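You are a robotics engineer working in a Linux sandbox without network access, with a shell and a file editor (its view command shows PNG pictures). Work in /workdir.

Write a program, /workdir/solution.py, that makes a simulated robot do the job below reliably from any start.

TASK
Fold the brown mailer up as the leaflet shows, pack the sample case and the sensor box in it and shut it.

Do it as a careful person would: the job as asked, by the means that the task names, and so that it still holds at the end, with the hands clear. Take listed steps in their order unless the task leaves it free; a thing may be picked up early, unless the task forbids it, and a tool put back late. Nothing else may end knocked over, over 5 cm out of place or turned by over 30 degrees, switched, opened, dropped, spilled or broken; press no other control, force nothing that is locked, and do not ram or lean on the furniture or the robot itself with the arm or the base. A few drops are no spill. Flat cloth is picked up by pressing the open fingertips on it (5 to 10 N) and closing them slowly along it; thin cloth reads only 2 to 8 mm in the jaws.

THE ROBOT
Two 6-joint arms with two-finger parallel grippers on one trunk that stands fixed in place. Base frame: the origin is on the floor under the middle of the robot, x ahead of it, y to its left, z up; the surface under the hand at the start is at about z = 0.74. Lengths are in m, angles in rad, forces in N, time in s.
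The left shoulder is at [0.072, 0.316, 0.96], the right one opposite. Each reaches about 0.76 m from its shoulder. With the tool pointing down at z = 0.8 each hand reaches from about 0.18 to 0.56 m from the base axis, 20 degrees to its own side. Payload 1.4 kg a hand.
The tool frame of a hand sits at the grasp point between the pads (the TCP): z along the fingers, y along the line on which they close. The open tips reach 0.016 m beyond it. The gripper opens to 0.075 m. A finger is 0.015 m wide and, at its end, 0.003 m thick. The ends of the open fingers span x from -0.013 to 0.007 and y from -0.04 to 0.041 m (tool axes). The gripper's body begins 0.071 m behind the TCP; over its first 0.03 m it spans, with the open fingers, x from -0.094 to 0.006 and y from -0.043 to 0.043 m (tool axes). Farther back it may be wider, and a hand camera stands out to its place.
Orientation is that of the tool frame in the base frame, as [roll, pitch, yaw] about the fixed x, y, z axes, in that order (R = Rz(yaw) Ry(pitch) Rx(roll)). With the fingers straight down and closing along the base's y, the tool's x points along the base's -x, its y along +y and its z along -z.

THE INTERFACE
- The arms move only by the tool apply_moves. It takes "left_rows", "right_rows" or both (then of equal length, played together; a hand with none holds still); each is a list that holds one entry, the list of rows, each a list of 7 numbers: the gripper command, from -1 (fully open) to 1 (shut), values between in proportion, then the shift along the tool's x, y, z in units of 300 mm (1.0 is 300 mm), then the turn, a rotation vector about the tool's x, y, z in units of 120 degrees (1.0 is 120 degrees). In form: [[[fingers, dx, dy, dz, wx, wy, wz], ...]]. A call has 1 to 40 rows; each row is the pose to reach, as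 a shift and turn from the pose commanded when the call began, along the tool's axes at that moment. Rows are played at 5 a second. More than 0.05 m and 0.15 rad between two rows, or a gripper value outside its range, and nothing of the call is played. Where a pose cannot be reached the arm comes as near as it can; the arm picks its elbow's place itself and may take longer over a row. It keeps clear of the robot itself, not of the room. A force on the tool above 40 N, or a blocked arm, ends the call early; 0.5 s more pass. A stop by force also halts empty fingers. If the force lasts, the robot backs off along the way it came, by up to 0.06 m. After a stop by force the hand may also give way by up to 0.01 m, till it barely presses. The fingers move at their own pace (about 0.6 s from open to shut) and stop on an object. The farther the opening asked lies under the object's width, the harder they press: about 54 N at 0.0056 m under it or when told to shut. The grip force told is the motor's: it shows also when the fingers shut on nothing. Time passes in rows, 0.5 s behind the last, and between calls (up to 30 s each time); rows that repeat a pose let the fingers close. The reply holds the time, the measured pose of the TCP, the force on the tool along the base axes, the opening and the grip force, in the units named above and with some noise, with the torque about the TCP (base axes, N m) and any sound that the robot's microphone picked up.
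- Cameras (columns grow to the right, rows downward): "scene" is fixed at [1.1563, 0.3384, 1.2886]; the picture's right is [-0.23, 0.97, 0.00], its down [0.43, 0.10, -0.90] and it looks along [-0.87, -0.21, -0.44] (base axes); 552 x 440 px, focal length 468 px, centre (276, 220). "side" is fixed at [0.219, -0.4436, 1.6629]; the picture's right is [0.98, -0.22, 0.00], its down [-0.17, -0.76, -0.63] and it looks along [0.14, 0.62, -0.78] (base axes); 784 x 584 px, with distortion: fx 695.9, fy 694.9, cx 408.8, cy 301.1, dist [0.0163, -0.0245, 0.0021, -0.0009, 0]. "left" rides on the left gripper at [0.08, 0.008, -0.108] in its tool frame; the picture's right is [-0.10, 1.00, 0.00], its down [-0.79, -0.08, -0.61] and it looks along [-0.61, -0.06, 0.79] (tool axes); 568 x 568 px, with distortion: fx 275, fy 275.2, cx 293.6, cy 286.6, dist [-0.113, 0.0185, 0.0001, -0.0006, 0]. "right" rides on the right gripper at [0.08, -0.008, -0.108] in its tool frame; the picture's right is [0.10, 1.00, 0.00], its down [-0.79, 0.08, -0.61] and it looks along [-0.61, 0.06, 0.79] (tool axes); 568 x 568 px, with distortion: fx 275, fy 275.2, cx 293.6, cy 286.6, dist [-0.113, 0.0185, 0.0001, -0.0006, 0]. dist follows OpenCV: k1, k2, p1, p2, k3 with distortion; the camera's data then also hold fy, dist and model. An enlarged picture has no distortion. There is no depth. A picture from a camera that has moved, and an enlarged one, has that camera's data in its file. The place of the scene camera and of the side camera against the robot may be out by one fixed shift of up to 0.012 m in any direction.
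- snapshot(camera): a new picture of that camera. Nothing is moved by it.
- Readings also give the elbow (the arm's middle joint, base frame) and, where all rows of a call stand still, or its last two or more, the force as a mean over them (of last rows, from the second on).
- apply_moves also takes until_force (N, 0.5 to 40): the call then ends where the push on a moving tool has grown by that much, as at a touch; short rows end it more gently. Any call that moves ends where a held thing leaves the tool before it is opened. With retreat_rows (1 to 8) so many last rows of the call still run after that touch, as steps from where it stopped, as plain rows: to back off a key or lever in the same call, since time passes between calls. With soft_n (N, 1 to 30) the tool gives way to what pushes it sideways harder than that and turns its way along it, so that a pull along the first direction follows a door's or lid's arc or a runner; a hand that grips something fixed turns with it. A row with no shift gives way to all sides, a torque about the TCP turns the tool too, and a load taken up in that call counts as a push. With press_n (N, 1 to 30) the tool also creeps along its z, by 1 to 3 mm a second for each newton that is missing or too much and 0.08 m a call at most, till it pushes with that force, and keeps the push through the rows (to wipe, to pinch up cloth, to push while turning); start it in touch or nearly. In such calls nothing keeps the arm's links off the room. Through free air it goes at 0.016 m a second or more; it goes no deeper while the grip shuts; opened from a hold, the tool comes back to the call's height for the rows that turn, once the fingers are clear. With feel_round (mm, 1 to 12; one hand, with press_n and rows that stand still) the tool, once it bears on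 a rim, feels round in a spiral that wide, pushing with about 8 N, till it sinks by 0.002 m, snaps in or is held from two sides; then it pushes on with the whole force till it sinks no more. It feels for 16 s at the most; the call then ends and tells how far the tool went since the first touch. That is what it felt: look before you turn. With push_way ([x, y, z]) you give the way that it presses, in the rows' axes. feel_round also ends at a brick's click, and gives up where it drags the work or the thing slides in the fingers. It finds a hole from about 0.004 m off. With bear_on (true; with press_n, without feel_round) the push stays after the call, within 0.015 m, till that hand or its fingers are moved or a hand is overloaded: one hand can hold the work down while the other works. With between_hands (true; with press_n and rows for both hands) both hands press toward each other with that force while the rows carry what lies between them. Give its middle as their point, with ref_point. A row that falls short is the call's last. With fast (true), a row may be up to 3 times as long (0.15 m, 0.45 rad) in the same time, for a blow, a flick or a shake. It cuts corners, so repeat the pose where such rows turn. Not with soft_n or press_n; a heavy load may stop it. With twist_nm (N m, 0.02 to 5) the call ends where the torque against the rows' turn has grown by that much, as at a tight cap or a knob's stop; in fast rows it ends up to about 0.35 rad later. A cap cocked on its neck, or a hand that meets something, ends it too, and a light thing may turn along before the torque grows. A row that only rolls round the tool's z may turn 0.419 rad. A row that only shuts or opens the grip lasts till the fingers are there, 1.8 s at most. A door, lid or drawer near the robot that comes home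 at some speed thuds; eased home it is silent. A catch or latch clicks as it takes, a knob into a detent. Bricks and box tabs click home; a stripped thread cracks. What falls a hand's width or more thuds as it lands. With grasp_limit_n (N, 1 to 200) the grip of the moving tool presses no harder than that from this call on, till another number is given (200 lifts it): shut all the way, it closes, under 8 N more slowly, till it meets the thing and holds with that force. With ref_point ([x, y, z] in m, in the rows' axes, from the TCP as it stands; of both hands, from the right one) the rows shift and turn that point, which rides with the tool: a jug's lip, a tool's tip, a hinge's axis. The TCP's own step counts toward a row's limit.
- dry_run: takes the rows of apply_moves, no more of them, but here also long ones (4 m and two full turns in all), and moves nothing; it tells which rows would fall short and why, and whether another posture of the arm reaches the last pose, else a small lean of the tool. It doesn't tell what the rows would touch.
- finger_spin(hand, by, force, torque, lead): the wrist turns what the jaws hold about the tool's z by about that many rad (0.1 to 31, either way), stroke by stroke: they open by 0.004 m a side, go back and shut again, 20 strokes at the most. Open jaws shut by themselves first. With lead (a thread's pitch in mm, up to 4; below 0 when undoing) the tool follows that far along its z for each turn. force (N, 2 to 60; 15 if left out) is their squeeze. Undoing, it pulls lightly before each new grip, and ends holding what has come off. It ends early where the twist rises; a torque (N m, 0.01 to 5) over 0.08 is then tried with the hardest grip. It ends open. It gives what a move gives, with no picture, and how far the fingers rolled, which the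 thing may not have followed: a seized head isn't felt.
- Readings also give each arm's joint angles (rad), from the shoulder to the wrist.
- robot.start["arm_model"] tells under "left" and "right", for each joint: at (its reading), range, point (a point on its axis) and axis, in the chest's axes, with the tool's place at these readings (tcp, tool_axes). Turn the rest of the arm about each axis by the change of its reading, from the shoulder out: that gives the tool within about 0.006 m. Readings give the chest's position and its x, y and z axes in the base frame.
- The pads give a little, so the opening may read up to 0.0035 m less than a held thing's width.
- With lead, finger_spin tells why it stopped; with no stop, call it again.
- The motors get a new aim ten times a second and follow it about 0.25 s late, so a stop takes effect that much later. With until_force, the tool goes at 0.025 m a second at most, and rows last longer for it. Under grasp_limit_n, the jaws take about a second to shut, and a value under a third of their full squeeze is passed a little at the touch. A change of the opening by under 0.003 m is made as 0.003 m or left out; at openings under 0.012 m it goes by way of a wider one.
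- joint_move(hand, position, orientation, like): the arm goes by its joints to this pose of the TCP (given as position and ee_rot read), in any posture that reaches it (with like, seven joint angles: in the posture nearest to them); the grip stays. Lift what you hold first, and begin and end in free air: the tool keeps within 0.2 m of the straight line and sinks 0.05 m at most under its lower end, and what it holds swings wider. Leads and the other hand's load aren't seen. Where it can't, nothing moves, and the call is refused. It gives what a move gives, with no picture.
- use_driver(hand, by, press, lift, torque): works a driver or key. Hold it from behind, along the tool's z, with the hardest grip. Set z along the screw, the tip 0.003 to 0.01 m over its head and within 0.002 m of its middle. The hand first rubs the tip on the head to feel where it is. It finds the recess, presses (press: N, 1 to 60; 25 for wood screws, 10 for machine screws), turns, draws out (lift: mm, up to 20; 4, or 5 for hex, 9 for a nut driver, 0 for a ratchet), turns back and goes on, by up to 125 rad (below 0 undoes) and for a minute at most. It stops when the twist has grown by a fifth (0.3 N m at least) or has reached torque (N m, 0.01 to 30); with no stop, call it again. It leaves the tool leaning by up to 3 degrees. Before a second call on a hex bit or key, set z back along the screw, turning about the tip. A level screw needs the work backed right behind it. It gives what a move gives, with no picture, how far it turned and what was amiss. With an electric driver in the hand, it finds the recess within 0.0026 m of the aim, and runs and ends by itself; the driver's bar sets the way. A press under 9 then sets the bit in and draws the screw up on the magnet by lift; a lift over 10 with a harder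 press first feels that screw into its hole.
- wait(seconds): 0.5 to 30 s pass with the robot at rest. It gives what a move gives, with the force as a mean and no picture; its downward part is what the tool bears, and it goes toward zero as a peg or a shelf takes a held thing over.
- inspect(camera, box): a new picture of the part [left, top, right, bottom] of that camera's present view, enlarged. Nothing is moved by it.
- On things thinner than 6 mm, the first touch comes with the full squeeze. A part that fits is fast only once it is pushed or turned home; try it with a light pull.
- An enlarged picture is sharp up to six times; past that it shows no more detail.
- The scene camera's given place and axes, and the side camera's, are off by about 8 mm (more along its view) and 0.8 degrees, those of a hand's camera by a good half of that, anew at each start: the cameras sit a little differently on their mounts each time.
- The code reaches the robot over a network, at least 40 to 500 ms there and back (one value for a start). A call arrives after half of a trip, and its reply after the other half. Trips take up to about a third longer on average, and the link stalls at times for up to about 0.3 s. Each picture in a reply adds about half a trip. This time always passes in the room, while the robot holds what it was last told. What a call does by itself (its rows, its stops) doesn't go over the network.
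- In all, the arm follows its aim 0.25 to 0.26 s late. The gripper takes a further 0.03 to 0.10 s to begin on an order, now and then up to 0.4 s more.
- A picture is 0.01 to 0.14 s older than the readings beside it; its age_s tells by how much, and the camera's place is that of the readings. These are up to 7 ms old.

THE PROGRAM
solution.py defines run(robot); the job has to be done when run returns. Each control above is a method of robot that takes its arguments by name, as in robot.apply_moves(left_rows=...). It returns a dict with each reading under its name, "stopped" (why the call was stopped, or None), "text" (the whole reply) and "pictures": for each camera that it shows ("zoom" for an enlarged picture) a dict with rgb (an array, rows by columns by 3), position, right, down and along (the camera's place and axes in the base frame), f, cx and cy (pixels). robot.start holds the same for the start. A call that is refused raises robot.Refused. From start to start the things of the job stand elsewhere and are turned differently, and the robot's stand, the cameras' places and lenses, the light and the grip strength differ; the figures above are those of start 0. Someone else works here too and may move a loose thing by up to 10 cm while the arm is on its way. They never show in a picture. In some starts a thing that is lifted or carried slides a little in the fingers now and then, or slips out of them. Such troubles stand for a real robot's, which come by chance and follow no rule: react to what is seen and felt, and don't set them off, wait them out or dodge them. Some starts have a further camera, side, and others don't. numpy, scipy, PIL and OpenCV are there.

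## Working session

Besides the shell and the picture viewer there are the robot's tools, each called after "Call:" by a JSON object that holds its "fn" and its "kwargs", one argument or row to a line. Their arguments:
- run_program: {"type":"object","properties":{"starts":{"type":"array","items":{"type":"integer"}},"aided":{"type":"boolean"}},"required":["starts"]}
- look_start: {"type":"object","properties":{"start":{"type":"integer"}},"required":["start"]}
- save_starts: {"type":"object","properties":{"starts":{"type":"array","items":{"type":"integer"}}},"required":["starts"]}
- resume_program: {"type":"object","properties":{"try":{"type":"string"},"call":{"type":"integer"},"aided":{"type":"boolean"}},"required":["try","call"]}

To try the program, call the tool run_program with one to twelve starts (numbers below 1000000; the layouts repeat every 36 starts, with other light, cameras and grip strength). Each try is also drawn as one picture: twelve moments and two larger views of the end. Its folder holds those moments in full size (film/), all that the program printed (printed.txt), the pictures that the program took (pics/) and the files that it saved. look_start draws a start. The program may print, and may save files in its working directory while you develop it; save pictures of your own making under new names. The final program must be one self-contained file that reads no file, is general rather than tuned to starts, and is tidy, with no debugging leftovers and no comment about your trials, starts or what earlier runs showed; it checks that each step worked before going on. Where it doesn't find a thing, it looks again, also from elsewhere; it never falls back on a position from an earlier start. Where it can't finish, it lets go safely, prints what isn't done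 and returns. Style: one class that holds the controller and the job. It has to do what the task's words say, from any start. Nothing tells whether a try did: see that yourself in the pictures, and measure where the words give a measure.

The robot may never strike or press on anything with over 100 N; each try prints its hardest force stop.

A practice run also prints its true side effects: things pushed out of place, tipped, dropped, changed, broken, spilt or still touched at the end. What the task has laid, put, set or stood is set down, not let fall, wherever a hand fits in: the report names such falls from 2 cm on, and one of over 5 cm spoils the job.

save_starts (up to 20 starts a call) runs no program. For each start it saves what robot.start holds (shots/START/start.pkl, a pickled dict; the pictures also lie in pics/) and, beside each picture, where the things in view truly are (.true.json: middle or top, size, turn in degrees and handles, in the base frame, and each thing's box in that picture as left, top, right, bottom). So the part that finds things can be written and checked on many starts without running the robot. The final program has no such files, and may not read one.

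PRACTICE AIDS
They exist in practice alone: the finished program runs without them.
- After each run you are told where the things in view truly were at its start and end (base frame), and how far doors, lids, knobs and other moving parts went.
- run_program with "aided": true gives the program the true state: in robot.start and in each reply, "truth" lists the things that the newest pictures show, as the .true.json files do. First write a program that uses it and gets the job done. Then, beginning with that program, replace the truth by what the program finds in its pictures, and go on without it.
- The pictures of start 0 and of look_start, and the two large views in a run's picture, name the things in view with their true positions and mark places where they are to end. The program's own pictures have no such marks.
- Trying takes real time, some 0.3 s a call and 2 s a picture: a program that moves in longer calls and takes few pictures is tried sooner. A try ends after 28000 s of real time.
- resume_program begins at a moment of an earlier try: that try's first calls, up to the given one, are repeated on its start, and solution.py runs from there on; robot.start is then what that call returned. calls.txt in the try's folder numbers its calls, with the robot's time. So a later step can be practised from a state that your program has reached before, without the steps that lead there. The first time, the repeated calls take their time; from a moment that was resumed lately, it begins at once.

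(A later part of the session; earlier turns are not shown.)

```bash
cd /workdir; wc -l src/*; cat src/a_base.py
```

```text
   336 src/a_base.py
   265 src/b_see.py
   445 src/c_ctl.py
   291 src/d_job.py
   276 src/e_fold.py
   224 src/e_walls.py
   138 src/f_pack.py
   172 src/g_shut.py
     3 src/z_end.py
  2150 total
"""Fold the brown mailer, pack the sample case and the sensor box in it, and shut it.

Lengths are in mm and z counts from the table top. Hinge angles, yaws and leans are in degrees.
The mailer's frame lies in the middle of its floor, x to the right and y toward the lid.
A side s is +1 for the right hand or the mailer's right half, and -1 for the left.
"""
import itertools
import operator
import re

import cv2
import numpy as np

RIGHT, LEFT = 1, -1
SIDES = (RIGHT, LEFT)
NAME = {RIGHT: 'right', LEFT: 'left'}
TABLE = 740.0
X, Y, Z = np.eye(3)
by_score = operator.itemgetter(0)


# ---------------------------------------------------------------- poses

def unit(v):
    v = np.asarray(v, float)
    return v / np.linalg.norm(v, axis=-1, keepdims=True)


def spin(vector):
    """Rotation matrix of a rotation vector (rad)."""
    return cv2.Rodrigues(np.asarray(vector, float))[0]


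def about(axis, degrees):
    return spin(np.radians(degrees) * np.asarray(axis, float))


def spin_of(R):
    """Rotation vector (rad) of a rotation matrix."""
    v = np.array([R[2, 1] - R[1, 2], R[0, 2] - R[2, 0], R[1, 0] - R[0, 1]]) / 2
    return v if np.trace(R) > 2.999999 else cv2.Rodrigues(np.ascontiguousarray(R))[0].ravel()


def pose(R=np.eye(3), p=(0, 0, 0)):
    T = np.eye(4)
    T[:3, :3], T[:3, 3] = R, p
    return T


def planar(x, y, yaw, z=0):
    return pose(about(Z, yaw), (x, y, z))


def flat(T):
    """The x, y and yaw of a pose."""
    return np.r_[T[:2, 3], np.degrees(np.arctan2(T[1, 0], T[0, 0]))]


def carried(T, points):
    return np.asarray(points, float) @ T[:3, :3].T + T[:3, 3]


def between(A, B):
    """Shift and rotation vector from pose A to pose B, in A's axes."""
    return np.r_[A[:3, :3].T @ (B[:3, 3] - A[:3, 3]), spin_of(A[:3, :3].T @ B[:3, :3])]


def stepped(T, step):
    return T @ pose(spin(step[3:]), step[:3])


def frame(z, x):
    """Tool axes with the fingers along z and the camera's side as near to x as can be."""
    z = unit(z)
    x = unit(np.asarray(x, float) - z * (z @ np.asarray(x)))
    return np.column_stack([x, np.cross(z, x), z])


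def lean(camera, to_x=0, to_y=0):
    """Tool axes for fingers that point down, with the wrist leaning toward +x and +y."""
    return frame(-np.r_[np.tan(np.radians([to_x, to_y])), 1], camera)


def polar(degrees):
    return np.array([np.cos(np.radians(degrees)), np.sin(np.radians(degrees))])


def grid(*ranges):
    return np.array(list(itertools.product(*ranges)), float)


def wrapped(degrees, period=360):
    return (degrees + period / 2) % period - period / 2


# ---------------------------------------------------------------- the arms

JOINT_LOW = np.array([-2.583, -1.536, 0.035, -1.536, 0.035, -2.059])
JOINT_HIGH = np.array([3.019, 2.059, 3.054, 1.536, 3.107, 2.059])
JOINT_ZERO = np.array([0, 0, np.pi / 2, 0, np.pi / 2, 0])
JOINT_POINTS = np.array([[0, 0, 0], [20, 0, 0], [20, 0, 264], [265, 0, 324], [339, 0, 324], [339, 0, 324]])
SHOULDER = {s: np.array([60, -300 * s, 960 - TABLE]) for s in SIDES}
STIFFNESS = np.array([80, 80, 80, 10, 10, 10.0])
FRICTION = np.radians([0.28, 1.25, 0.85, 0.7, 0.75, 0.68])
OPEN = 75.0
TIP = np.array([0, 0, 16.0])

# What the motors do not read, as mean and spread: joint offsets, sag per N m, backlash, shift and
# turn of the shoulder, link lengths, shift and turn of the camera on its mount.
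FLAW_MEAN = np.r_[0, 0.015, 0, 0.02, 0, 0, 0, 0.0003, 0.0002, 0.01, 0.006, 0,
                  np.radians([0.19, 0.08, 0.05, 0.08, 0.15, 0.12]), 5, 0, -4, 0, -0.023, 0, -2, -1, -3, 0, np.zeros(6)]
FLAW_SPREAD = np.r_[0.012, 0.015, 0.015, 0.045, 0.04, 0.05, 1e-5, 6e-4, 6e-4, 0.002, 0.002, 1e-5,
                    [7e-4] * 6, [7] * 3, [0.005] * 3, [2.5] * 4, [3.2] * 3, [0.006] * 3]


def forward(s, q):
    """Tool pose, and the point and axis of each joint, at joint angles q."""
    T, points, axes = pose(p=SHOULDER[s]), [], []
    for point, axis, angle in zip(JOINT_POINTS, (s * Z, Y, Y, Y, -s * Z, s * X), q - JOINT_ZERO):
        points.append(carried(T, point))
        axes.append(T[:3, :3] @ axis)
        R = spin(axis * angle)
        T = T @ pose(R, point - R @ point)
    return T @ pose(np.column_stack([-Z, Y, X]), [505.3, 0, 280]), np.array(points), np.array(axes)


def inverse(s, T):
    """Joint angles for a tool pose, limits unheeded; beyond its reach the arm comes out straight."""
    wrist = carried(T, [-44, 0, -166.3]) - SHOULDER[s]
    azimuth = np.arctan2(wrist[1], wrist[0])
    R = spin(-azimuth * Z) @ T[:3, :3]
    swing, pitch = np.arcsin(np.clip(R[1, 2], -1, 1)), np.arctan2(-R[2, 2], R[0, 2])
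    out, up = np.hypot(*wrist[:2]) - 20 - 74 * np.cos(pitch), wrist[2] + 74 * np.sin(pitch)
    span = np.hypot(out, up)
    upper = np.arctan2(out, up) - np.arccos(np.clip((264 ** 2 + span ** 2 - 245 ** 2 - 60 ** 2) / (528 * span), -1, 1))
    fore = np.arctan2(264 * np.cos(upper) - up, out - 264 * np.sin(upper)) + np.arctan2(60, 245)
    x = (spin(pitch * Y) @ spin(swing * Z)).T @ R[:, 0]
    return np.array([s * azimuth, upper, fore - upper + np.pi / 2, pitch - fore, np.pi / 2 - s * swing,
                     s * np.arctan2(x[1], -x[2])])


def leeway(q):
    """Distance (rad) of the joint angles from their limits, and of the elbow from straight."""
    return min((q - JOINT_LOW).min(), (JOINT_HIGH - q).min(), (q[2] - 0.4) / 2)


def torques(points, axes, at, force):
    return np.cross(axes, at - points) @ force / 1000


def actual(s, flaws, q, heading, push):
    """Where the tool truly is when the motors read q, last went along `heading` and push with a force."""
    T, points, axes = forward(s, q)
    masses = np.array([1.47, 0.98, 0.46, 0.35, 0.6])
    centres = np.array([points[1:3].mean(0), points[2:4].mean(0), points[4], points[4], carried(T, [-44, 0, -100])])
    levers = np.cross(axes[:, None], centres - points[:, None])[..., 2] * np.triu(np.ones((6, 6)))[:, 1:]
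    load = -9.81e-3 * levers @ masses - torques(points, axes, T[:3, 3], push)
    T, points, axes = forward(s, q + flaws[:6] + flaws[6:12] * load - flaws[12:18] * heading)
    T[:3, 3] += flaws[24:28] @ np.vstack([unit(np.diff(points[1:5], axis=0)), axes[1]]) - SHOULDER[s]
    return pose(spin(flaws[21:24]), SHOULDER[s] + flaws[18:21]) @ T


HAND_BALLS = np.array([*np.linspace([-44, 0, -100, 29], [-44, 0, -180, 30], 5), [-86, 0, -98, 16],
                       *[[x, y, -76, 15] for x in (-84, -58, -32, -7) for y in (-30, -10, 10, 30)],
                       *np.linspace([0, 0, -124, 6], [64, 0, -124, 6], 5), [84, 0, -122, 18]])
FINGER_BALLS = np.array([[0, 1.5, 13, 3.5], [-4, 2, 4, 5], [-1, 4, -10, 7], [-18, 4, -10, 7], [-3, 7, -28, 9],
                         [-20, 7, -28, 9], [-37, 7, -28, 9], [-6, 12, -53, 13], [-30, 12, -53, 13],
                         [-55, 12, -53, 13], [-84, 12, -60, 13]])
BEAM_BALLS = grid((50, 115), range(-360, 361, 40), [835 - TABLE], [50])
LINK_BALLS, WRIST_BALLS = 15, 20


def balls(s, q, gap):
    """The arm as balls (x, y, z, radius), from the shoulder to the fingers."""
    T, (_, shoulder, elbow, wrist, swivel, _), (_, pin, *_) = forward(s, q)
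    ahead, neck = spin(pin * np.arctan2(60, 245)) @ unit(wrist - elbow), unit(swivel - wrist)
    over, out = np.cross(ahead, pin), np.cross(neck, pin)
    arm = [*np.linspace(np.r_[shoulder, 40], np.r_[elbow, 35], 7), np.r_[elbow + 18 * pin, 40],
           np.r_[elbow - 18 * pin, 40], np.r_[elbow + 55 * over + 40 * ahead, 42],
           *np.linspace(np.r_[elbow + 60 * over + 80 * ahead, 30], np.r_[wrist - 40 * ahead, 30], 5),
           np.r_[wrist + 8 * pin, 37], np.r_[wrist - 8 * pin, 37], np.r_[wrist + 20 * neck + 50 * out, 30],
           np.r_[swivel + 55 * out, 34], np.r_[swivel + 80 * out, 34]]
    finger = FINGER_BALLS + [0, gap / 2, 0, 0]
    hand = np.vstack([HAND_BALLS, finger, finger * [1, -1, 1, 1]])
    return np.vstack([arm, np.c_[carried(T, hand[:, :3]), hand[:, 3]]])


def apart(A, B):
    return np.linalg.norm(A[:, None, :3] - B[:, :3], axis=2) - A[:, 3:] - B[:, 3]


def from_body(s, arm):
    """Room between an arm's wrist and hand and the robot's beam and its own upper arm."""
    outer = arm[LINK_BALLS:]
    d = np.c_[outer[:, 0] - 160, abs(outer[:, 1]) - 450, abs(outer[:, 2] + TABLE - 835) - 42]
    beam = np.linalg.norm(np.maximum(d, 0), axis=1) + np.minimum(d.max(1), 0) - outer[:, 3]
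    own = np.vstack([arm[:5], np.r_[SHOULDER[s] - 70 * Z, 50], np.r_[SHOULDER[s] - 30 * Z, 50]])
    return min(beam.min(), apart(own, arm[WRIST_BALLS:]).min())


def from_arm(A, B):
    """Room between two arms; the links must keep farther off than the hands."""
    room = apart(A, B)
    room[:LINK_BALLS] -= 30
    room[LINK_BALLS:, :LINK_BALLS] -= 30
    return room.min()


# ---------------------------------------------------------------- the mailer and its contents

def blank():
    """The panels as (parent, point on the hinge, direction away from it, outline), lying flat."""
    def whole(half):
        return half + [(-x, y) for x, y in half[::-1] if x]

    panels = {
        'floor': (None, (0, 0), (0, 1), whole([(108.3, -66.5), (108.3, 66.5)])),
        'front': ('floor', (0, -66.5), (0, -1), whole([(105, -66.5), (105, -130), (10, -130), (7.2, -122.5),
                                                       (0, -119.5)])),
        'back': ('floor', (0, 66.5), (0, 1), whole([(105, 66.5), (105, 131.4)])),
        'lid': ('back', (0, 131.4), (0, 1), whole([(97, 131.4), (97, 261.3)])),
        'flap': ('lid', (0, 261.3), (0, 1), whole([(92.3, 261.3), (92.3, 299), (90.5, 308), (84, 316), (72, 319.5)]))}
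    ear = [(105, 69), (163, 69.5), (167, 73.5), (167, 112), (141.5, 126), (105, 127.5)]
    inner = [(180, 63.3), (242, 60.3), (242, 47), (245, 46), (245, 24), (242, 23)]
    for s in SIDES:
        for name, parent, hinge, outline in (
                ('front ear', 'front', 105, [(x, -y) for x, y in ear]), ('back ear', 'back', 105, ear),
                ('outer', 'floor', 108.3, [(108.3, 67.3), (173.2, 67.3), (173.2, -67.3), (108.3, -67.3)]),
                ('ridge', ('outer', s), 173.2, [(173.2, 63.3), (180, 63.3), (180, -63.3), (173.2, -63.3)]),
                ('inner', ('ridge', s), 180, inner + [(x, -y) for x, y in inner[::-1]]),
                ('wing', 'lid', 97, [(97, 133), (117, 139.5), (135, 160), (152.5, 188), (152.5, 234.5), (97, 253.5)])):
            panels[name, s] = (parent, (s * hinge, 0), (s, 0), [(s * x, y) for x, y in outline])
    return panels


CARD = 3.0
PANELS = blank()
HINGES = list(PANELS)[1:]
ITEMS = {'sample case': (120, 56, 15.0), 'sensor box': (100, 45, 20.0)}
BODIES = [*PANELS, *ITEMS]
# The scene is one vector: the mailer's x, y and yaw, its hinge angles, and each item's x, y, yaw and z.
SLOT = {'mailer': slice(0, 3), **{h: 3 + i for i, h in enumerate(HINGES)},
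        **{item: slice(3 + len(HINGES) + 4 * i, 7 + len(HINGES) + 4 * i) for i, item in enumerate(ITEMS)}}
SCENE_SIZE = 3 + len(HINGES) + 4 * len(ITEMS)


def folded(name, angles):
    """Pose of a panel in the mailer's frame at the given hinge angles (flat where none is given)."""
    parent = PANELS[name][0]
    return np.eye(4) if parent is None else folded(parent, angles) @ hinged(name, angles.get(name, 0))


def lineage(body):
    """A body and the panels that it hangs on."""
    return [body, *lineage(PANELS[body][0])] if body in HINGES else [body]


def side_wall(s, outer, fold):
    """Hinge angles of a side wall whose ridge and inner half are folded alike."""
    return {('outer', s): outer, ('ridge', s): fold, ('inner', s): fold}


def hinged(name, angle):
    _, (x, y), (u, v), _ = PANELS[name]
    R, pivot = about((v, -u, 0), angle), np.array([x, y, CARD / 2])
    return pose(R, pivot - R @ pivot)


def placed(scene):
    """Poses of all bodies in the base frame."""
    poses = {'floor': planar(*scene[:3])}
    for name in HINGES:
        poses[name] = poses[PANELS[name][0]] @ hinged(name, scene[SLOT[name]])
    return np.array([*poses.values(), *[planar(*scene[SLOT[item]]) for item in ITEMS]])


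def solids():
    """Each body as a convex set of planes, and points along its edges (body, point, way, shift to the other face)."""
    planes, edges = np.tile([0, 0, 1, -1e3], (len(BODIES), 14, 1)), []

    def trace(body, corners, z, across):
        for a, b in zip(corners[:-1], corners[1:]):
            n = int(round(np.linalg.norm(b - a) / 5))
            edges.extend([body, *(a + (b - a) * (k + 0.5) / n), z, *unit(b - a), 0, across] for k in range(n))

    for body, name in enumerate(BODIES):
        if name in ITEMS:
            outline, height = np.array([[1, 1], [-1, 1], [-1, -1], [1, -1]]) * ITEMS[name][:2] / 2, ITEMS[name][2]
        else:
            outline, height = np.array(PANELS[name][3], float), CARD
        hull = cv2.convexHull(outline.astype('f4'))[:, 0].astype(float)
        normals = unit((np.roll(hull, -1, 0) - hull) @ [[0, -1], [1, 0]])
        planes[body, :len(hull) + 2] = [[0, 0, -1, 0], [0, 0, 1, -height],
                                        *np.c_[normals, 0 * hull[:, 0], -(normals * hull).sum(1)]]
        for z in (0, height):
            trace(body, np.vstack([outline, outline[:1]]), z, height - 2 * z)
        if name in HINGES:
            _, point, away, _ = PANELS[name]
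            trace(body, outline[abs((outline - point) @ away) < 0.1] + np.multiply(away, CARD / 2), CARD, -CARD)
    return planes, np.array(edges)


PLANES, EDGES = solids()
OUTLINE = EDGES[(EDGES[:, 0] < len(PANELS)) & (EDGES[:, 3] == 0), 1:4][::4]
PIVOT = np.array([0, 60, 0])
RIM = np.array([(s * x, y, s * u, v) for s in SIDES for x, y, u, v in (
    (40, -130, 0, -1), (85, -130, 0, -1), (220, -61, 0, -1), (245, -35, 1, 0), (245, 35, 1, 0), (220, 61, 0, 1),
    (152.5, 210, 1, 0), (92.3, 285, 1, 0), (55, 319.5, 0, 1))])
WINGS = [('wing', s) for s in SIDES]
TOP = ['lid', 'flap', *WINGS]
EARS = [(name, s) for s in SIDES for name in ('back ear', 'front ear')]
TRAY = {'front': 89.3, 'back': 89.3, **dict.fromkeys(EARS, 89.6),
        **{(name, s): angle for s in SIDES for name, angle in (('outer', 89.6), ('ridge', 94), ('inner', 86))}}
FOLDS = [*[[{name: angle} for angle in range(0, 91, 18)] for name in ('front', 'back')],
         *[[side_wall(s, *angles) for angles in ((0, 0), (23, 0), (48, 9), (48, 27), (48, 54), (90, 90))] for s in SIDES],
         *[[{name: angle} for angle in range(0, 91, 18)] for name in TOP + EARS]]
# Panels that are creased while the blank lies flat: a point on the hinge, how far out the edge is,
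# the radius, tilt and end of the finger's sweep, the push on the edge, and the angle that the panel springs back to.
CREASES = {(name, s): (np.array([s * x, y, 0]), *stroke) for s in SIDES for name, x, y, stroke in (
    ('back ear', 105, 92, (62, 48, 25, 135, 6.5, 66)), ('front ear', 105, -92, (62, 48, 25, 135, 6.5, 66)),
    ('outer', 108, 0, (134, 108, 40, 115, 8, 48)))}


def footprint(item, T):
    """The x and y of the corners of an item at a pose, and of the middles of its long sides."""
    return carried(T, grid((-1, 0, 1), (-1, 1), [0]) * ITEMS[item] / 2)[:, :2]


def from_things(arm, poses):
    """Room between the balls of an arm and each body."""
    local = np.einsum('bij,bni->bnj', poses[:, :3, :3], arm[:, :3] - poses[:, None, :3, 3])
    d = local @ PLANES[..., :3].transpose(0, 2, 1) + PLANES[:, None, :, 3]
    faces, rim = d[..., :2].max(2), d[..., 2:].max(2)
    return (np.hypot(np.maximum(faces, 0), np.maximum(rim, 0)) - arm[:, 3]).min(1)
```

```bash
cd /workdir; cat src/c_ctl.py
```

```text
# ---------------------------------------------------------------- the robot at work

FLAWS = {RIGHT: slice(0, 34), LEFT: slice(34, 68)}
SCENE = slice(68, 68 + SCENE_SIZE)
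TOWARD_ROBOT = -Y
NO_PUSH = np.zeros(3)
MOST_TORQUE = 11.0
NUDGED, SHOVED = np.array([4, 4, 1.5]), np.array([20, 20, 5])


class Packer:
    """Drives the two arms, tracks the mailer through the hand cameras and does the job."""

    def __init__(self, robot):
        self.robot, self.reply = robot, robot.start
        self.state = np.r_[FLAW_MEAN, FLAW_MEAN, np.zeros(SCENE_SIZE)]
        self.cov = np.diag(np.r_[FLAW_SPREAD, FLAW_SPREAD, np.full(SCENE_SIZE, 0.01)] ** 2)
        self.sent = {s: self.read_pose(s) for s in SIDES}
        self.mount = {s: np.linalg.inv(self.sent[s]) @ mounted(self.reply['pictures'][NAME[s]]) for s in SIDES}
        self.joints = {s: self.read_joints(s) for s in SIDES}
        self.gap = {s: self.read_gap(s) for s in SIDES}
        self.heading = {s: np.zeros(6) for s in SIDES}
        self.push = {s: NO_PUSH for s in SIDES}
        self.trim = {s: np.zeros(3) for s in SIDES}
        self.adrift, self.locked, self.grey, self.heard, self.lid_down = set(), set(), {}, '', False
        for item in ITEMS:
            self.forget(item)

    # ------------------------------------------------------------ readings and what is believed

    def read_pose(self, s):
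        roll, pitch, yaw = self.reply[NAME[s] + '_ee_rot']
        return pose(spin(yaw * Z) @ spin(pitch * Y) @ spin(roll * X),
                    1000 * np.array(self.reply[NAME[s] + '_position']) - TABLE * Z)

    def read_joints(self, s):
        return np.delete(self.reply[NAME[s] + '_joint angles'], 2)

    def read_gap(self, s):
        return np.clip(1000 * self.reply[NAME[s] + '_finger_gap'], 0, OPEN)

    def stance(self, s):
        """An arm's joint readings, the way that they last went, and the hand's push."""
        q = self.read_joints(s)
        return q, np.tanh((inverse(s, self.sent[s]) - q) / 0.004), self.push[s]

    def tool(self, s):
        """Where the tool is."""
        return actual(s, self.state[FLAWS[s]], *self.stance(s))

    def aim(self, s):
        """Where the tool is meant to be."""
        return pose(p=-self.trim[s]) @ actual(s, self.state[FLAWS[s]], self.joints[s], self.heading[s], self.push[s])

    def fingertip(self, s):
        """Where the point between the fingertips is, in the mailer's frame."""
        return carried(np.linalg.inv(self.box) @ self.tool(s), TIP)

    def lag(self, s):
        """How far the fingertips are from where they are meant to be, in the mailer's axes."""
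        return self.fingertip(s) - carried(np.linalg.inv(self.box) @ self.aim(s), TIP)

    def camera(self, picture, flaws=None):
        """Where the camera was when it took a picture."""
        s = picture['hand']
        flaws = self.state[FLAWS[s]] if flaws is None else flaws
        return actual(s, flaws, *picture['stance']) @ stepped(self.mount[s], flaws[28:])

    @property
    def scene(self):
        return self.state[SCENE]

    @property
    def box(self):
        return planar(*self.scene[:3])

    def value(self, name):
        return self.scene[SLOT[name]].copy()

    def believe(self, name, value, spread):
        """Start afresh on a hinge angle or a thing's place."""
        index = np.atleast_1d(np.arange(len(self.state))[SCENE][SLOT[name]])
        self.cov[index] = self.cov[:, index] = 0
        self.state[index], self.cov[index, index] = value, np.square(spread)

    def doubt(self, name, spread):
        index = np.arange(len(self.state))[SCENE][SLOT[name]]
        self.cov[index, index] += np.square(spread)

    def expect(self, angles, spread=7):
        for name, angle in angles.items():
            self.believe(name, angle, spread)

    def forget(self, item):
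        self.believe(item, (-2000, 0, 0, -2000), 0.01)

    # ------------------------------------------------------------ moving

    def posture(self, s, T, heading=np.zeros(6), push=NO_PUSH):
        """The joint readings at which the tool truly has pose T."""
        asked = T
        for _ in range(2):
            q = inverse(s, asked)
            asked = forward(s, q)[0] @ np.linalg.inv(actual(s, self.state[FLAWS[s]], q, heading, push)) @ T
        return inverse(s, asked)

    def strained(self, s, waypoint, push):
        """The waypoint at which the motors must aim for the hand to push with a force at the given one."""
        q = self.posture(s, waypoint[0])
        T, points, axes = forward(s, q)
        q = q + torques(points, axes, T[:3, 3], push) / STIFFNESS
        return actual(s, self.state[FLAWS[s]], q, np.zeros(6), NO_PUSH), waypoint[1]

    def room(self, s, q, gap):
        """Least room between an arm at joint angles q and the robot."""
        arm = balls(s, q, gap)
        return min(from_body(s, arm), from_arm(arm, balls(-s, self.joints[-s], self.gap[-s])))

    def reachable(self, s, T, gap, slack=0.04):
        q = self.posture(s, T)
        return leeway(q) > slack and self.room(s, q, gap) > 14

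    def spare(self, ways):
        """Least room that the hands have at their waypoints: to the joints' limits, the robot and each other."""
        arms, least = {s: [] for s in SIDES}, np.inf
        for s, way in ways.items():
            for T, gap in way:
                q = self.posture(s, T)
                arms[s].append(balls(s, q, gap))
                least = min(least, 300 * leeway(q), from_body(s, arms[s][-1]))
                if least < 0:
                    return least
        return min([least, *itertools.starmap(from_arm, itertools.product(*arms.values()))])

    def choose(self, variants, ways, enough=24):
        """The first variant whose waypoints have room enough, else the roomiest, else None."""
        best, most = None, 6
        for variant in variants:
            spare = self.spare(ways(variant))
            if spare > most:
                best, most = variant, spare
            if most > enough:
                break
        self.note('choose',most) if most<15 and best is not None and self.tell else 0
        return best

    def headroom(self, s, q, gap):
        """Least room between an arm and anything known."""
        arm = balls(s, q, gap)
        arm[:, :3] = carried(actual(s, self.state[FLAWS[s]], q, np.zeros(6), NO_PUSH) @ np.linalg.inv(forward(s, q)[0]),
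                             arm[:, :3])
        return min(self.room(s, q, gap), (arm[:, 2] - arm[:, 3]).min(), from_things(arm, placed(self.scene)).min())

    def move(self, ways, push=None, step=20, turn=5, hold=1, late=False, **options):
        """Lead the hands through their waypoints (tool pose, gap), `step` mm and `turn` degrees a row at most.

        The joints are soft, so each row is sent ahead of its pose by the joints' friction and by
        what makes the hand push with the force (N, in the mailer's axes) given for it. The push builds
        up at once, or else late on the way.
        """
        count, here = max(map(len, ways.values())), {s: self.aim(s) for s in ways}
        paths = {s: [] for s in ways}
        for k in range(count):
            goals = {s: way[min(k, len(way) - 1)] for s, way in ways.items()}
            legs = {s: between(here[s], goals[s][0]) for s in ways}
            n = int(max(max(np.linalg.norm(d[:3]) / step, np.degrees(np.linalg.norm(d[3:])) / turn)
                        for d in legs.values())) + 1
            for s, (T, gap) in goals.items():
                paths[s] += [(stepped(here[s], legs[s] * j / n), gap) for j in range(1, n + 1)]
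                here[s] = T
        rows = {s: [] for s in ways}
        for s, path in paths.items():
            before = self.push[s]
            after = self.box[:3, :3] @ push[s] if push and push.get(s) is not None else before
            nominal, points, axes = forward(s, self.posture(s, path[-1][0]))
            after = after / max(1, abs(torques(points, axes, nominal[:3, 3], after)).max() / MOST_TORQUE)
            for k, (T, gap) in enumerate(path + path[-1:] * hold):
                share = ((k + 1) / len(path)) ** 3 if late else (k + 1) / min(3, len(path) + hold)
                self.push[s] = before + (after - before) * min(1, share)
                q = self.posture(s, pose(p=self.trim[s]) @ T, self.heading[s], self.push[s])
                q = np.clip(q, JOINT_LOW + 0.01, JOINT_HIGH - 0.01)
                self.heading[s] = np.clip(self.heading[s] + (q - self.joints[s]) / 0.004, -1, 1)
                self.joints[s] = q
                nominal, points, axes = forward(s, q)
                q = q + self.heading[s] * FRICTION + torques(points, axes, nominal[:3, 3], self.push[s]) / STIFFNESS
                rows[s].append((forward(s, np.clip(q, JOINT_LOW + 0.008, JOINT_HIGH - 0.008))[0], gap))
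        self.play(rows, options)

    def slack(self, s):
        """Whether a hand that was sent far beyond what it presses on has stopped pressing."""
        return (np.linalg.norm(self.push[s]) > 17 and np.linalg.norm(self.reply[NAME[s] + '_force']) < 10
                and np.linalg.norm(between(self.sent[s], self.read_pose(s))[:3]) > 60)

    def play(self, rows, options):
        """Send poses as rows, split as the robot asks.

        A call ends where the fingers come off something, which makes both hands go slack; they then go on.
        """
        rows = {s: list(way) for s, way in rows.items()}
        while rows[min(rows)]:
            here, batch, done = dict(self.sent), {s: [] for s in rows}, []
            for k in range(len(rows[min(rows)])):
                legs = {s: between(here[s], way[k][0]) for s, way in rows.items()}
                n = int(max(max(np.linalg.norm(d[:3]) / 48, np.linalg.norm(d[3:]) / 0.145) for d in legs.values())) + 1
                if len(done) + n > 40:
                    break
                done += [k] * (n - 1) + [k + 1]
                for s, way in rows.items():
                    for j in range(1, n + 1):
                        d = between(self.sent[s], stepped(here[s], legs[s] * j / n))
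                        batch[s].append(np.r_[1 - 2 * way[k][1] / OPEN, d[:3] / 300, d[3:] / np.radians(120)].tolist())
                    here[s] = way[k][0]
            self.reply = self.robot.apply_moves(**{NAME[s] + '_rows': [batch[s]] for s in rows}, **options)
            text, stopped = self.reply['text'], self.reply['stopped']
            self.heard += ''.join(re.findall('heard:.*', text))
            row = re.search(r'stopped in row (\d+)', text)
            played = max(1, done[min(int(row[1]), len(done)) - 1]) if stopped and row else done[-1]
            for s, way in rows.items():
                self.sent[s], self.gap[s] = here[s], way[played - 1][1]
                del way[:min(played, len(way) - 1) if stopped else played]
                if f'{NAME[s]} hand out of reach' in text:
                    self.adrift.add(s)
            options = {}
            if not stopped and any(map(self.slack, SIDES)):
                stopped, self.adrift = 'it gave way', set(SIDES)
            if stopped:
                wanted, self.sent = self.sent, {s: self.read_pose(s) for s in SIDES}
                if 'left the tool' not in text:
                    self.joints, self.push = {s: self.read_joints(s) for s in SIDES}, dict.fromkeys(SIDES, NO_PUSH)
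                    raise RuntimeError('a hand met something: ' + str(stopped))
                rows = {s: rows.get(s) or [(wanted[s], self.gap[s])] * len(rows[-s]) for s in SIDES}

    def go(self, s, *way, push=None, **options):
        self.move({s: way}, {s: push}, **options)

    def at(self, point, R, gap, tip=TIP):
        """The waypoint that has the tool's point `tip` at a point of the mailer's frame, with the tool's axes R."""
        return self.box @ pose(R, np.asarray(point, float) - R @ tip), gap

    def pinching(self, panel, angles, point, way, camera, gap=0, back=0):
        """The waypoint with the fingertips either side of a point of a panel, the fingers along `way` in its plane."""
        T = folded(panel, angles)
        R = T[:3, :3] @ frame((*way, 0), (*camera, 0))
        return self.at(carried(T, (*point, CARD / 2)) - back * R[:, 2], R, gap)

    def shifted(self, waypoint, shift, back=0):
        """A waypoint shifted in the mailer's axes, and drawn back along the fingers."""
        return pose(p=self.box[:3, :3] @ shift) @ waypoint[0] @ pose(p=-back * Z), waypoint[1]

    def by(self, s, shift=(0, 0, 0), gap=None, back=0):
        return self.shifted((self.aim(s), self.gap[s] if gap is None else gap), shift, back)

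    def settle(self, s, axes=(1, 1, 1)):
        """Make up for what friction has left of the way to the present waypoint."""
        for _ in range(3):
            lag, waypoint = self.lag(s) * axes, self.by(s)
            if np.linalg.norm(lag) > 1.3:
                self.trim[s] = np.clip(self.trim[s] - self.box[:3, :3] @ lag, -8, 8)
                self.go(s, waypoint, hold=2)

    def press(self, s, push, hold=3):
        self.go(s, self.by(s), push=push, hold=hold)

    def grip(self, s, gap, hold=3, push=None, **options):
        self.go(s, self.by(s, gap=gap), push=push, hold=hold, **options)

    def route(self, s, goal, gap):
        """Joint angles along the roomiest short way to a posture, and the room that it lacks."""
        start, wide = self.joints[s], max(gap, self.gap[s])
        wanted = min(18, self.headroom(s, start, wide) - 2, self.headroom(s, goal, wide) - 2)
        rest = self.posture(s, self.rest(s)[0])

        def raised(q, height):
            q = np.clip(inverse(s, pose(p=height * Z) @ forward(s, q)[0]), JOINT_LOW + 0.03, JOINT_HIGH - 0.03)
            return q if leeway(q) > 0 else rest

        tried = []
        for vias in ([], [raised(start, 50)], [raised(goal, 50)], [raised(start, 60), raised(goal, 60)],
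                     [raised(start, 130), raised(goal, 130)], [rest], [raised(start, 70), rest, raised(goal, 70)]):
            stops = [start, *vias, goal]
            path = [q for a, b in zip(stops[:-1], stops[1:])
                    for q in np.linspace(a, b, int(abs((b - a) * [15, 15, 15, 11, 11, 9]).max()) + 2)[1:]]
            tried.append((path, max(0, wanted - min(self.headroom(s, q, wide) for q in path))))
            if not tried[-1][1]:
                break
        return min(tried, key=lambda entry: entry[1])

    def travel(self, s, waypoint, *then, step=45, **options):
        """Go through free air to a waypoint, and straight on through any further ones."""
        (T, gap), self.trim[s] = waypoint, np.zeros(3)
        path, _ = self.route(s, np.clip(self.posture(s, T), JOINT_LOW + 0.01, JOINT_HIGH - 0.01), gap)
        way = [(actual(s, self.state[FLAWS[s]], q, np.zeros(6), NO_PUSH), gap) for q in path[:-1]]
        self.go(s, *way, waypoint, *then, push=NO_PUSH, step=step, turn=8, **options)
        if s in self.adrift:
            self.aim_anew(s)

    def aim_anew(self, s):
        """After a pose that it could not reach, tell the robot outright where the hand belongs."""
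        R, p = self.sent[s][:3, :3], self.sent[s][:3, 3]
        angles = np.arctan2(R[2, 1], R[2, 2]), -np.arcsin(R[2, 0]), np.arctan2(R[1, 0], R[0, 0])
        try:
            self.reply = self.robot.joint_move(hand=NAME[s], position=((p + TABLE * Z) / 1000).tolist(),
                                               orientation=list(map(float, angles)))
            self.adrift.remove(s)
        except self.robot.Refused:
            self.sent[s] = self.read_pose(s)

    def approach(self, goals):
        """Take both hands through free air to their waypoints, one after the other."""
        def room(s):
            return self.room(s, self.posture(s, goals[s][0]), goals[s][1])

        first = max(SIDES, key=room)
        if room(first) < 20:
            self.retire(-first)
        for s in (first, -first):
            self.travel(s, goals[s])

    def viewpoint(self, s, eye, target, roll=0, gap=OPEN):
        """The waypoint at which the hand's camera is at `eye` and has `target` in the free part of its picture."""
        sight = np.subtract(target, eye)
        R = frame(sight, about(Z, roll) @ ((SHOULDER[s] - eye) * [1, 1, 0])) @ about(Y, 12)
        return pose(R, eye - R @ self.mount[s][:3, 3]), gap

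    def rest(self, s, gap=OPEN):
        return self.viewpoint(s, np.array([290, -330 * s, 330]), (390, -190 * s, 0), gap=gap)

    def retire(self, s):
        self.travel(s, self.rest(s, self.gap[s]))

    # ------------------------------------------------------------ looking

    def shoot(self, s):
        """A picture from a hand's camera, with the arms masked out."""
        picture = dict(self.robot.snapshot(camera=NAME[s])['pictures'][NAME[s]], hand=s, stance=self.stance(s))
        if s not in self.grey:
            light = picture['rgb'][::3, ::3].reshape(-1, 3) + 40.0
            self.grey[s] = np.median(np.log(light[:, :2] / light[:, 1:]), 0).astype('f4')
        arms = []
        for t in SIDES:
            arms.append(balls(t, self.read_joints(t), self.read_gap(t)))
            arms[-1][:, :3] = carried(self.tool(t) @ np.linalg.inv(self.read_pose(t)), arms[-1][:, :3])
        develop(picture, self.camera(picture), np.vstack([*arms, BEAM_BALLS]), self.grey[s])
        colours(picture, self.camera(picture))
        return picture

    def views(self, pictures):
        return [(picture, self.camera(picture)) for picture in pictures]

    def sensitivity(self, s, measure):
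        """How a measure, given as a function of one arm's flaws, changes with the whole state."""
        flaws, slope = self.state[FLAWS[s]], np.zeros((len(measure(self.state[FLAWS[s]])), len(self.state)))
        slope[:, FLAWS[s]] = np.transpose([(measure(flaws + d) - measure(flaws - d)) / (2 * d.sum())
                                           for d in np.diag(FLAW_SPREAD / 10)])
        return slope

    def uncertainty(self, picture):
        """How a picture's camera and the scene depend on the state, and their covariance."""
        camera = self.camera(picture)
        slope = np.vstack([self.sensitivity(picture['hand'], lambda flaws: between(camera, self.camera(picture, flaws))),
                           np.eye(len(self.state))[SCENE]])
        wobble = np.r_[[0.8] * 3, [0.004] * 3, np.zeros(SCENE_SIZE)] * (1 + np.linalg.norm(picture['stance'][2]) / 8)
        return slope, slope @ self.cov @ slope.T + np.diag(wobble ** 2)

    def guessed(self, angles):
        scene = self.scene.copy()
        scene[[SLOT[name] for name in angles]] = list(angles.values())
        return scene

    def refold(self, pictures, places):
        """Try the mailer at some places, then each loose fold at all its angles, and keep what fits the pictures best."""
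        def fitted(guess, place=None):
            scene = self.guessed(guess)
            scene[:3] = scene[:3] if place is None else place
            scores, changes, *_ = zip(*[fit(picture, camera, scene, doubt) for picture, camera, doubt in views])
            index = [0, 1, 2, *[SLOT[name] for name in guess]]
            scene[index] += np.mean(changes, 0)[6:][index]
            return sum(scores), scene

        self.expect({name: self.value(name) for name in HINGES if name not in self.locked}, 6)
        self.believe('mailer', self.value('mailer'), SHOVED / 2)
        views = [(picture, self.camera(picture), self.uncertainty(picture)[1]) for picture in pictures]
        self.state[SCENE] = max((fitted({}, place) for place in places), key=by_score)[1]
        for guesses in 2 * [guesses for guesses in FOLDS if not self.locked & set(guesses[0])]:
            kept, scene = fitted({name: self.value(name) for name in guesses[0]})
            self.state[SCENE] = max((kept + 3, scene), *map(fitted, guesses), key=by_score)[1]

    def look(self, s, *guesses, picture=None):
        """Fit the scene to a new picture, starting from each guess at some angles, and take up what it tells.

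        Gives for each body the share of its edges found, or None where too little of it was in view.
        """
        def fitted(guess, moved):
            scene, wider = self.guessed(guess), doubt.copy()
            wider[6:9, 6:9] += moved * np.diag(np.square(SHOVED))
            score, *result = fit(picture, camera, scene, wider)
            return score - moved * (4 + 0.1 * abs(score)), guess, moved, scene, wider, *result

        picture = picture or self.shoot(s)
        loose = [name for name in HINGES if 10 < self.value(name) < 82]
        for name in loose:
            self.doubt(name, 4)
        camera, (slope, doubt) = self.camera(picture), self.uncertainty(picture)
        best = max(itertools.starmap(fitted, itertools.product(guesses or [{}], (False, True))), key=by_score)
        for name in loose:
            part = np.array([name in lineage(body) for body in BODIES])
            if best[-2][part].sum() > 8 and best[-2][part] @ best[-1][part] < 0.45 * best[-2][part].sum():
                score, guess, moved, scene, *_ = best
                others = [fitted({**guess, name: scene[SLOT[name]] + turn}, moved) for turn in (-28, -14, 14, 28)]
                best = max([best, *[other for other in others if other[0] > score + 4
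                                    and other[-2][part] @ other[-1][part] > 0.6 * max(other[-2][part].sum(), 8)]], key=by_score)
        _, _, moved, scene, doubt, change, left, shown, quality = best
        found = shown @ quality / max(shown.sum(), 1)
        if found > 0.45:
            self.doubt('mailer', moved * SHOVED)
            gain = self.cov @ np.linalg.solve(doubt, slope).T
            self.state[SCENE] = scene
            self.state += gain @ change
            self.cov -= gain @ (doubt - left) @ gain.T
            self.cov = (self.cov + self.cov.T) / 2
        seen = {name: share if amount > 6 and found > 0.45 else None for name, amount, share in zip(BODIES, shown, quality)}
        seen['mailer'] = shown[:len(PANELS)] @ quality[:len(PANELS)] / max(shown[:len(PANELS)].sum(), 25)
        return seen

    def find_fingertips(self, s, picture):
        """Learn how the camera sits on the hand from where the open fingertips show."""
        found = 0
        for finger in SIDES:
            tip = np.array([[6, finger * (self.read_gap(s) / 2 + 1.2), 15.7]])

            def pixel(flaws):
                return pixels(picture, stepped(self.mount[s], flaws[28:]), tip)[0]

            expected = pixel(self.state[FLAWS[s]])
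            seen = apex(picture, expected)
            if seen is not None:
                slope = self.sensitivity(s, pixel)
                spread = slope @ self.cov @ slope.T + 0.7 ** 2 * np.eye(2)
                if (seen - expected) @ np.linalg.solve(spread, seen - expected) < 25:
                    gain = self.cov @ np.linalg.solve(spread, slope).T
                    self.state += gain @ (seen - expected)
                    self.cov -= gain @ spread @ gain.T
                    found += 1
        return found
```

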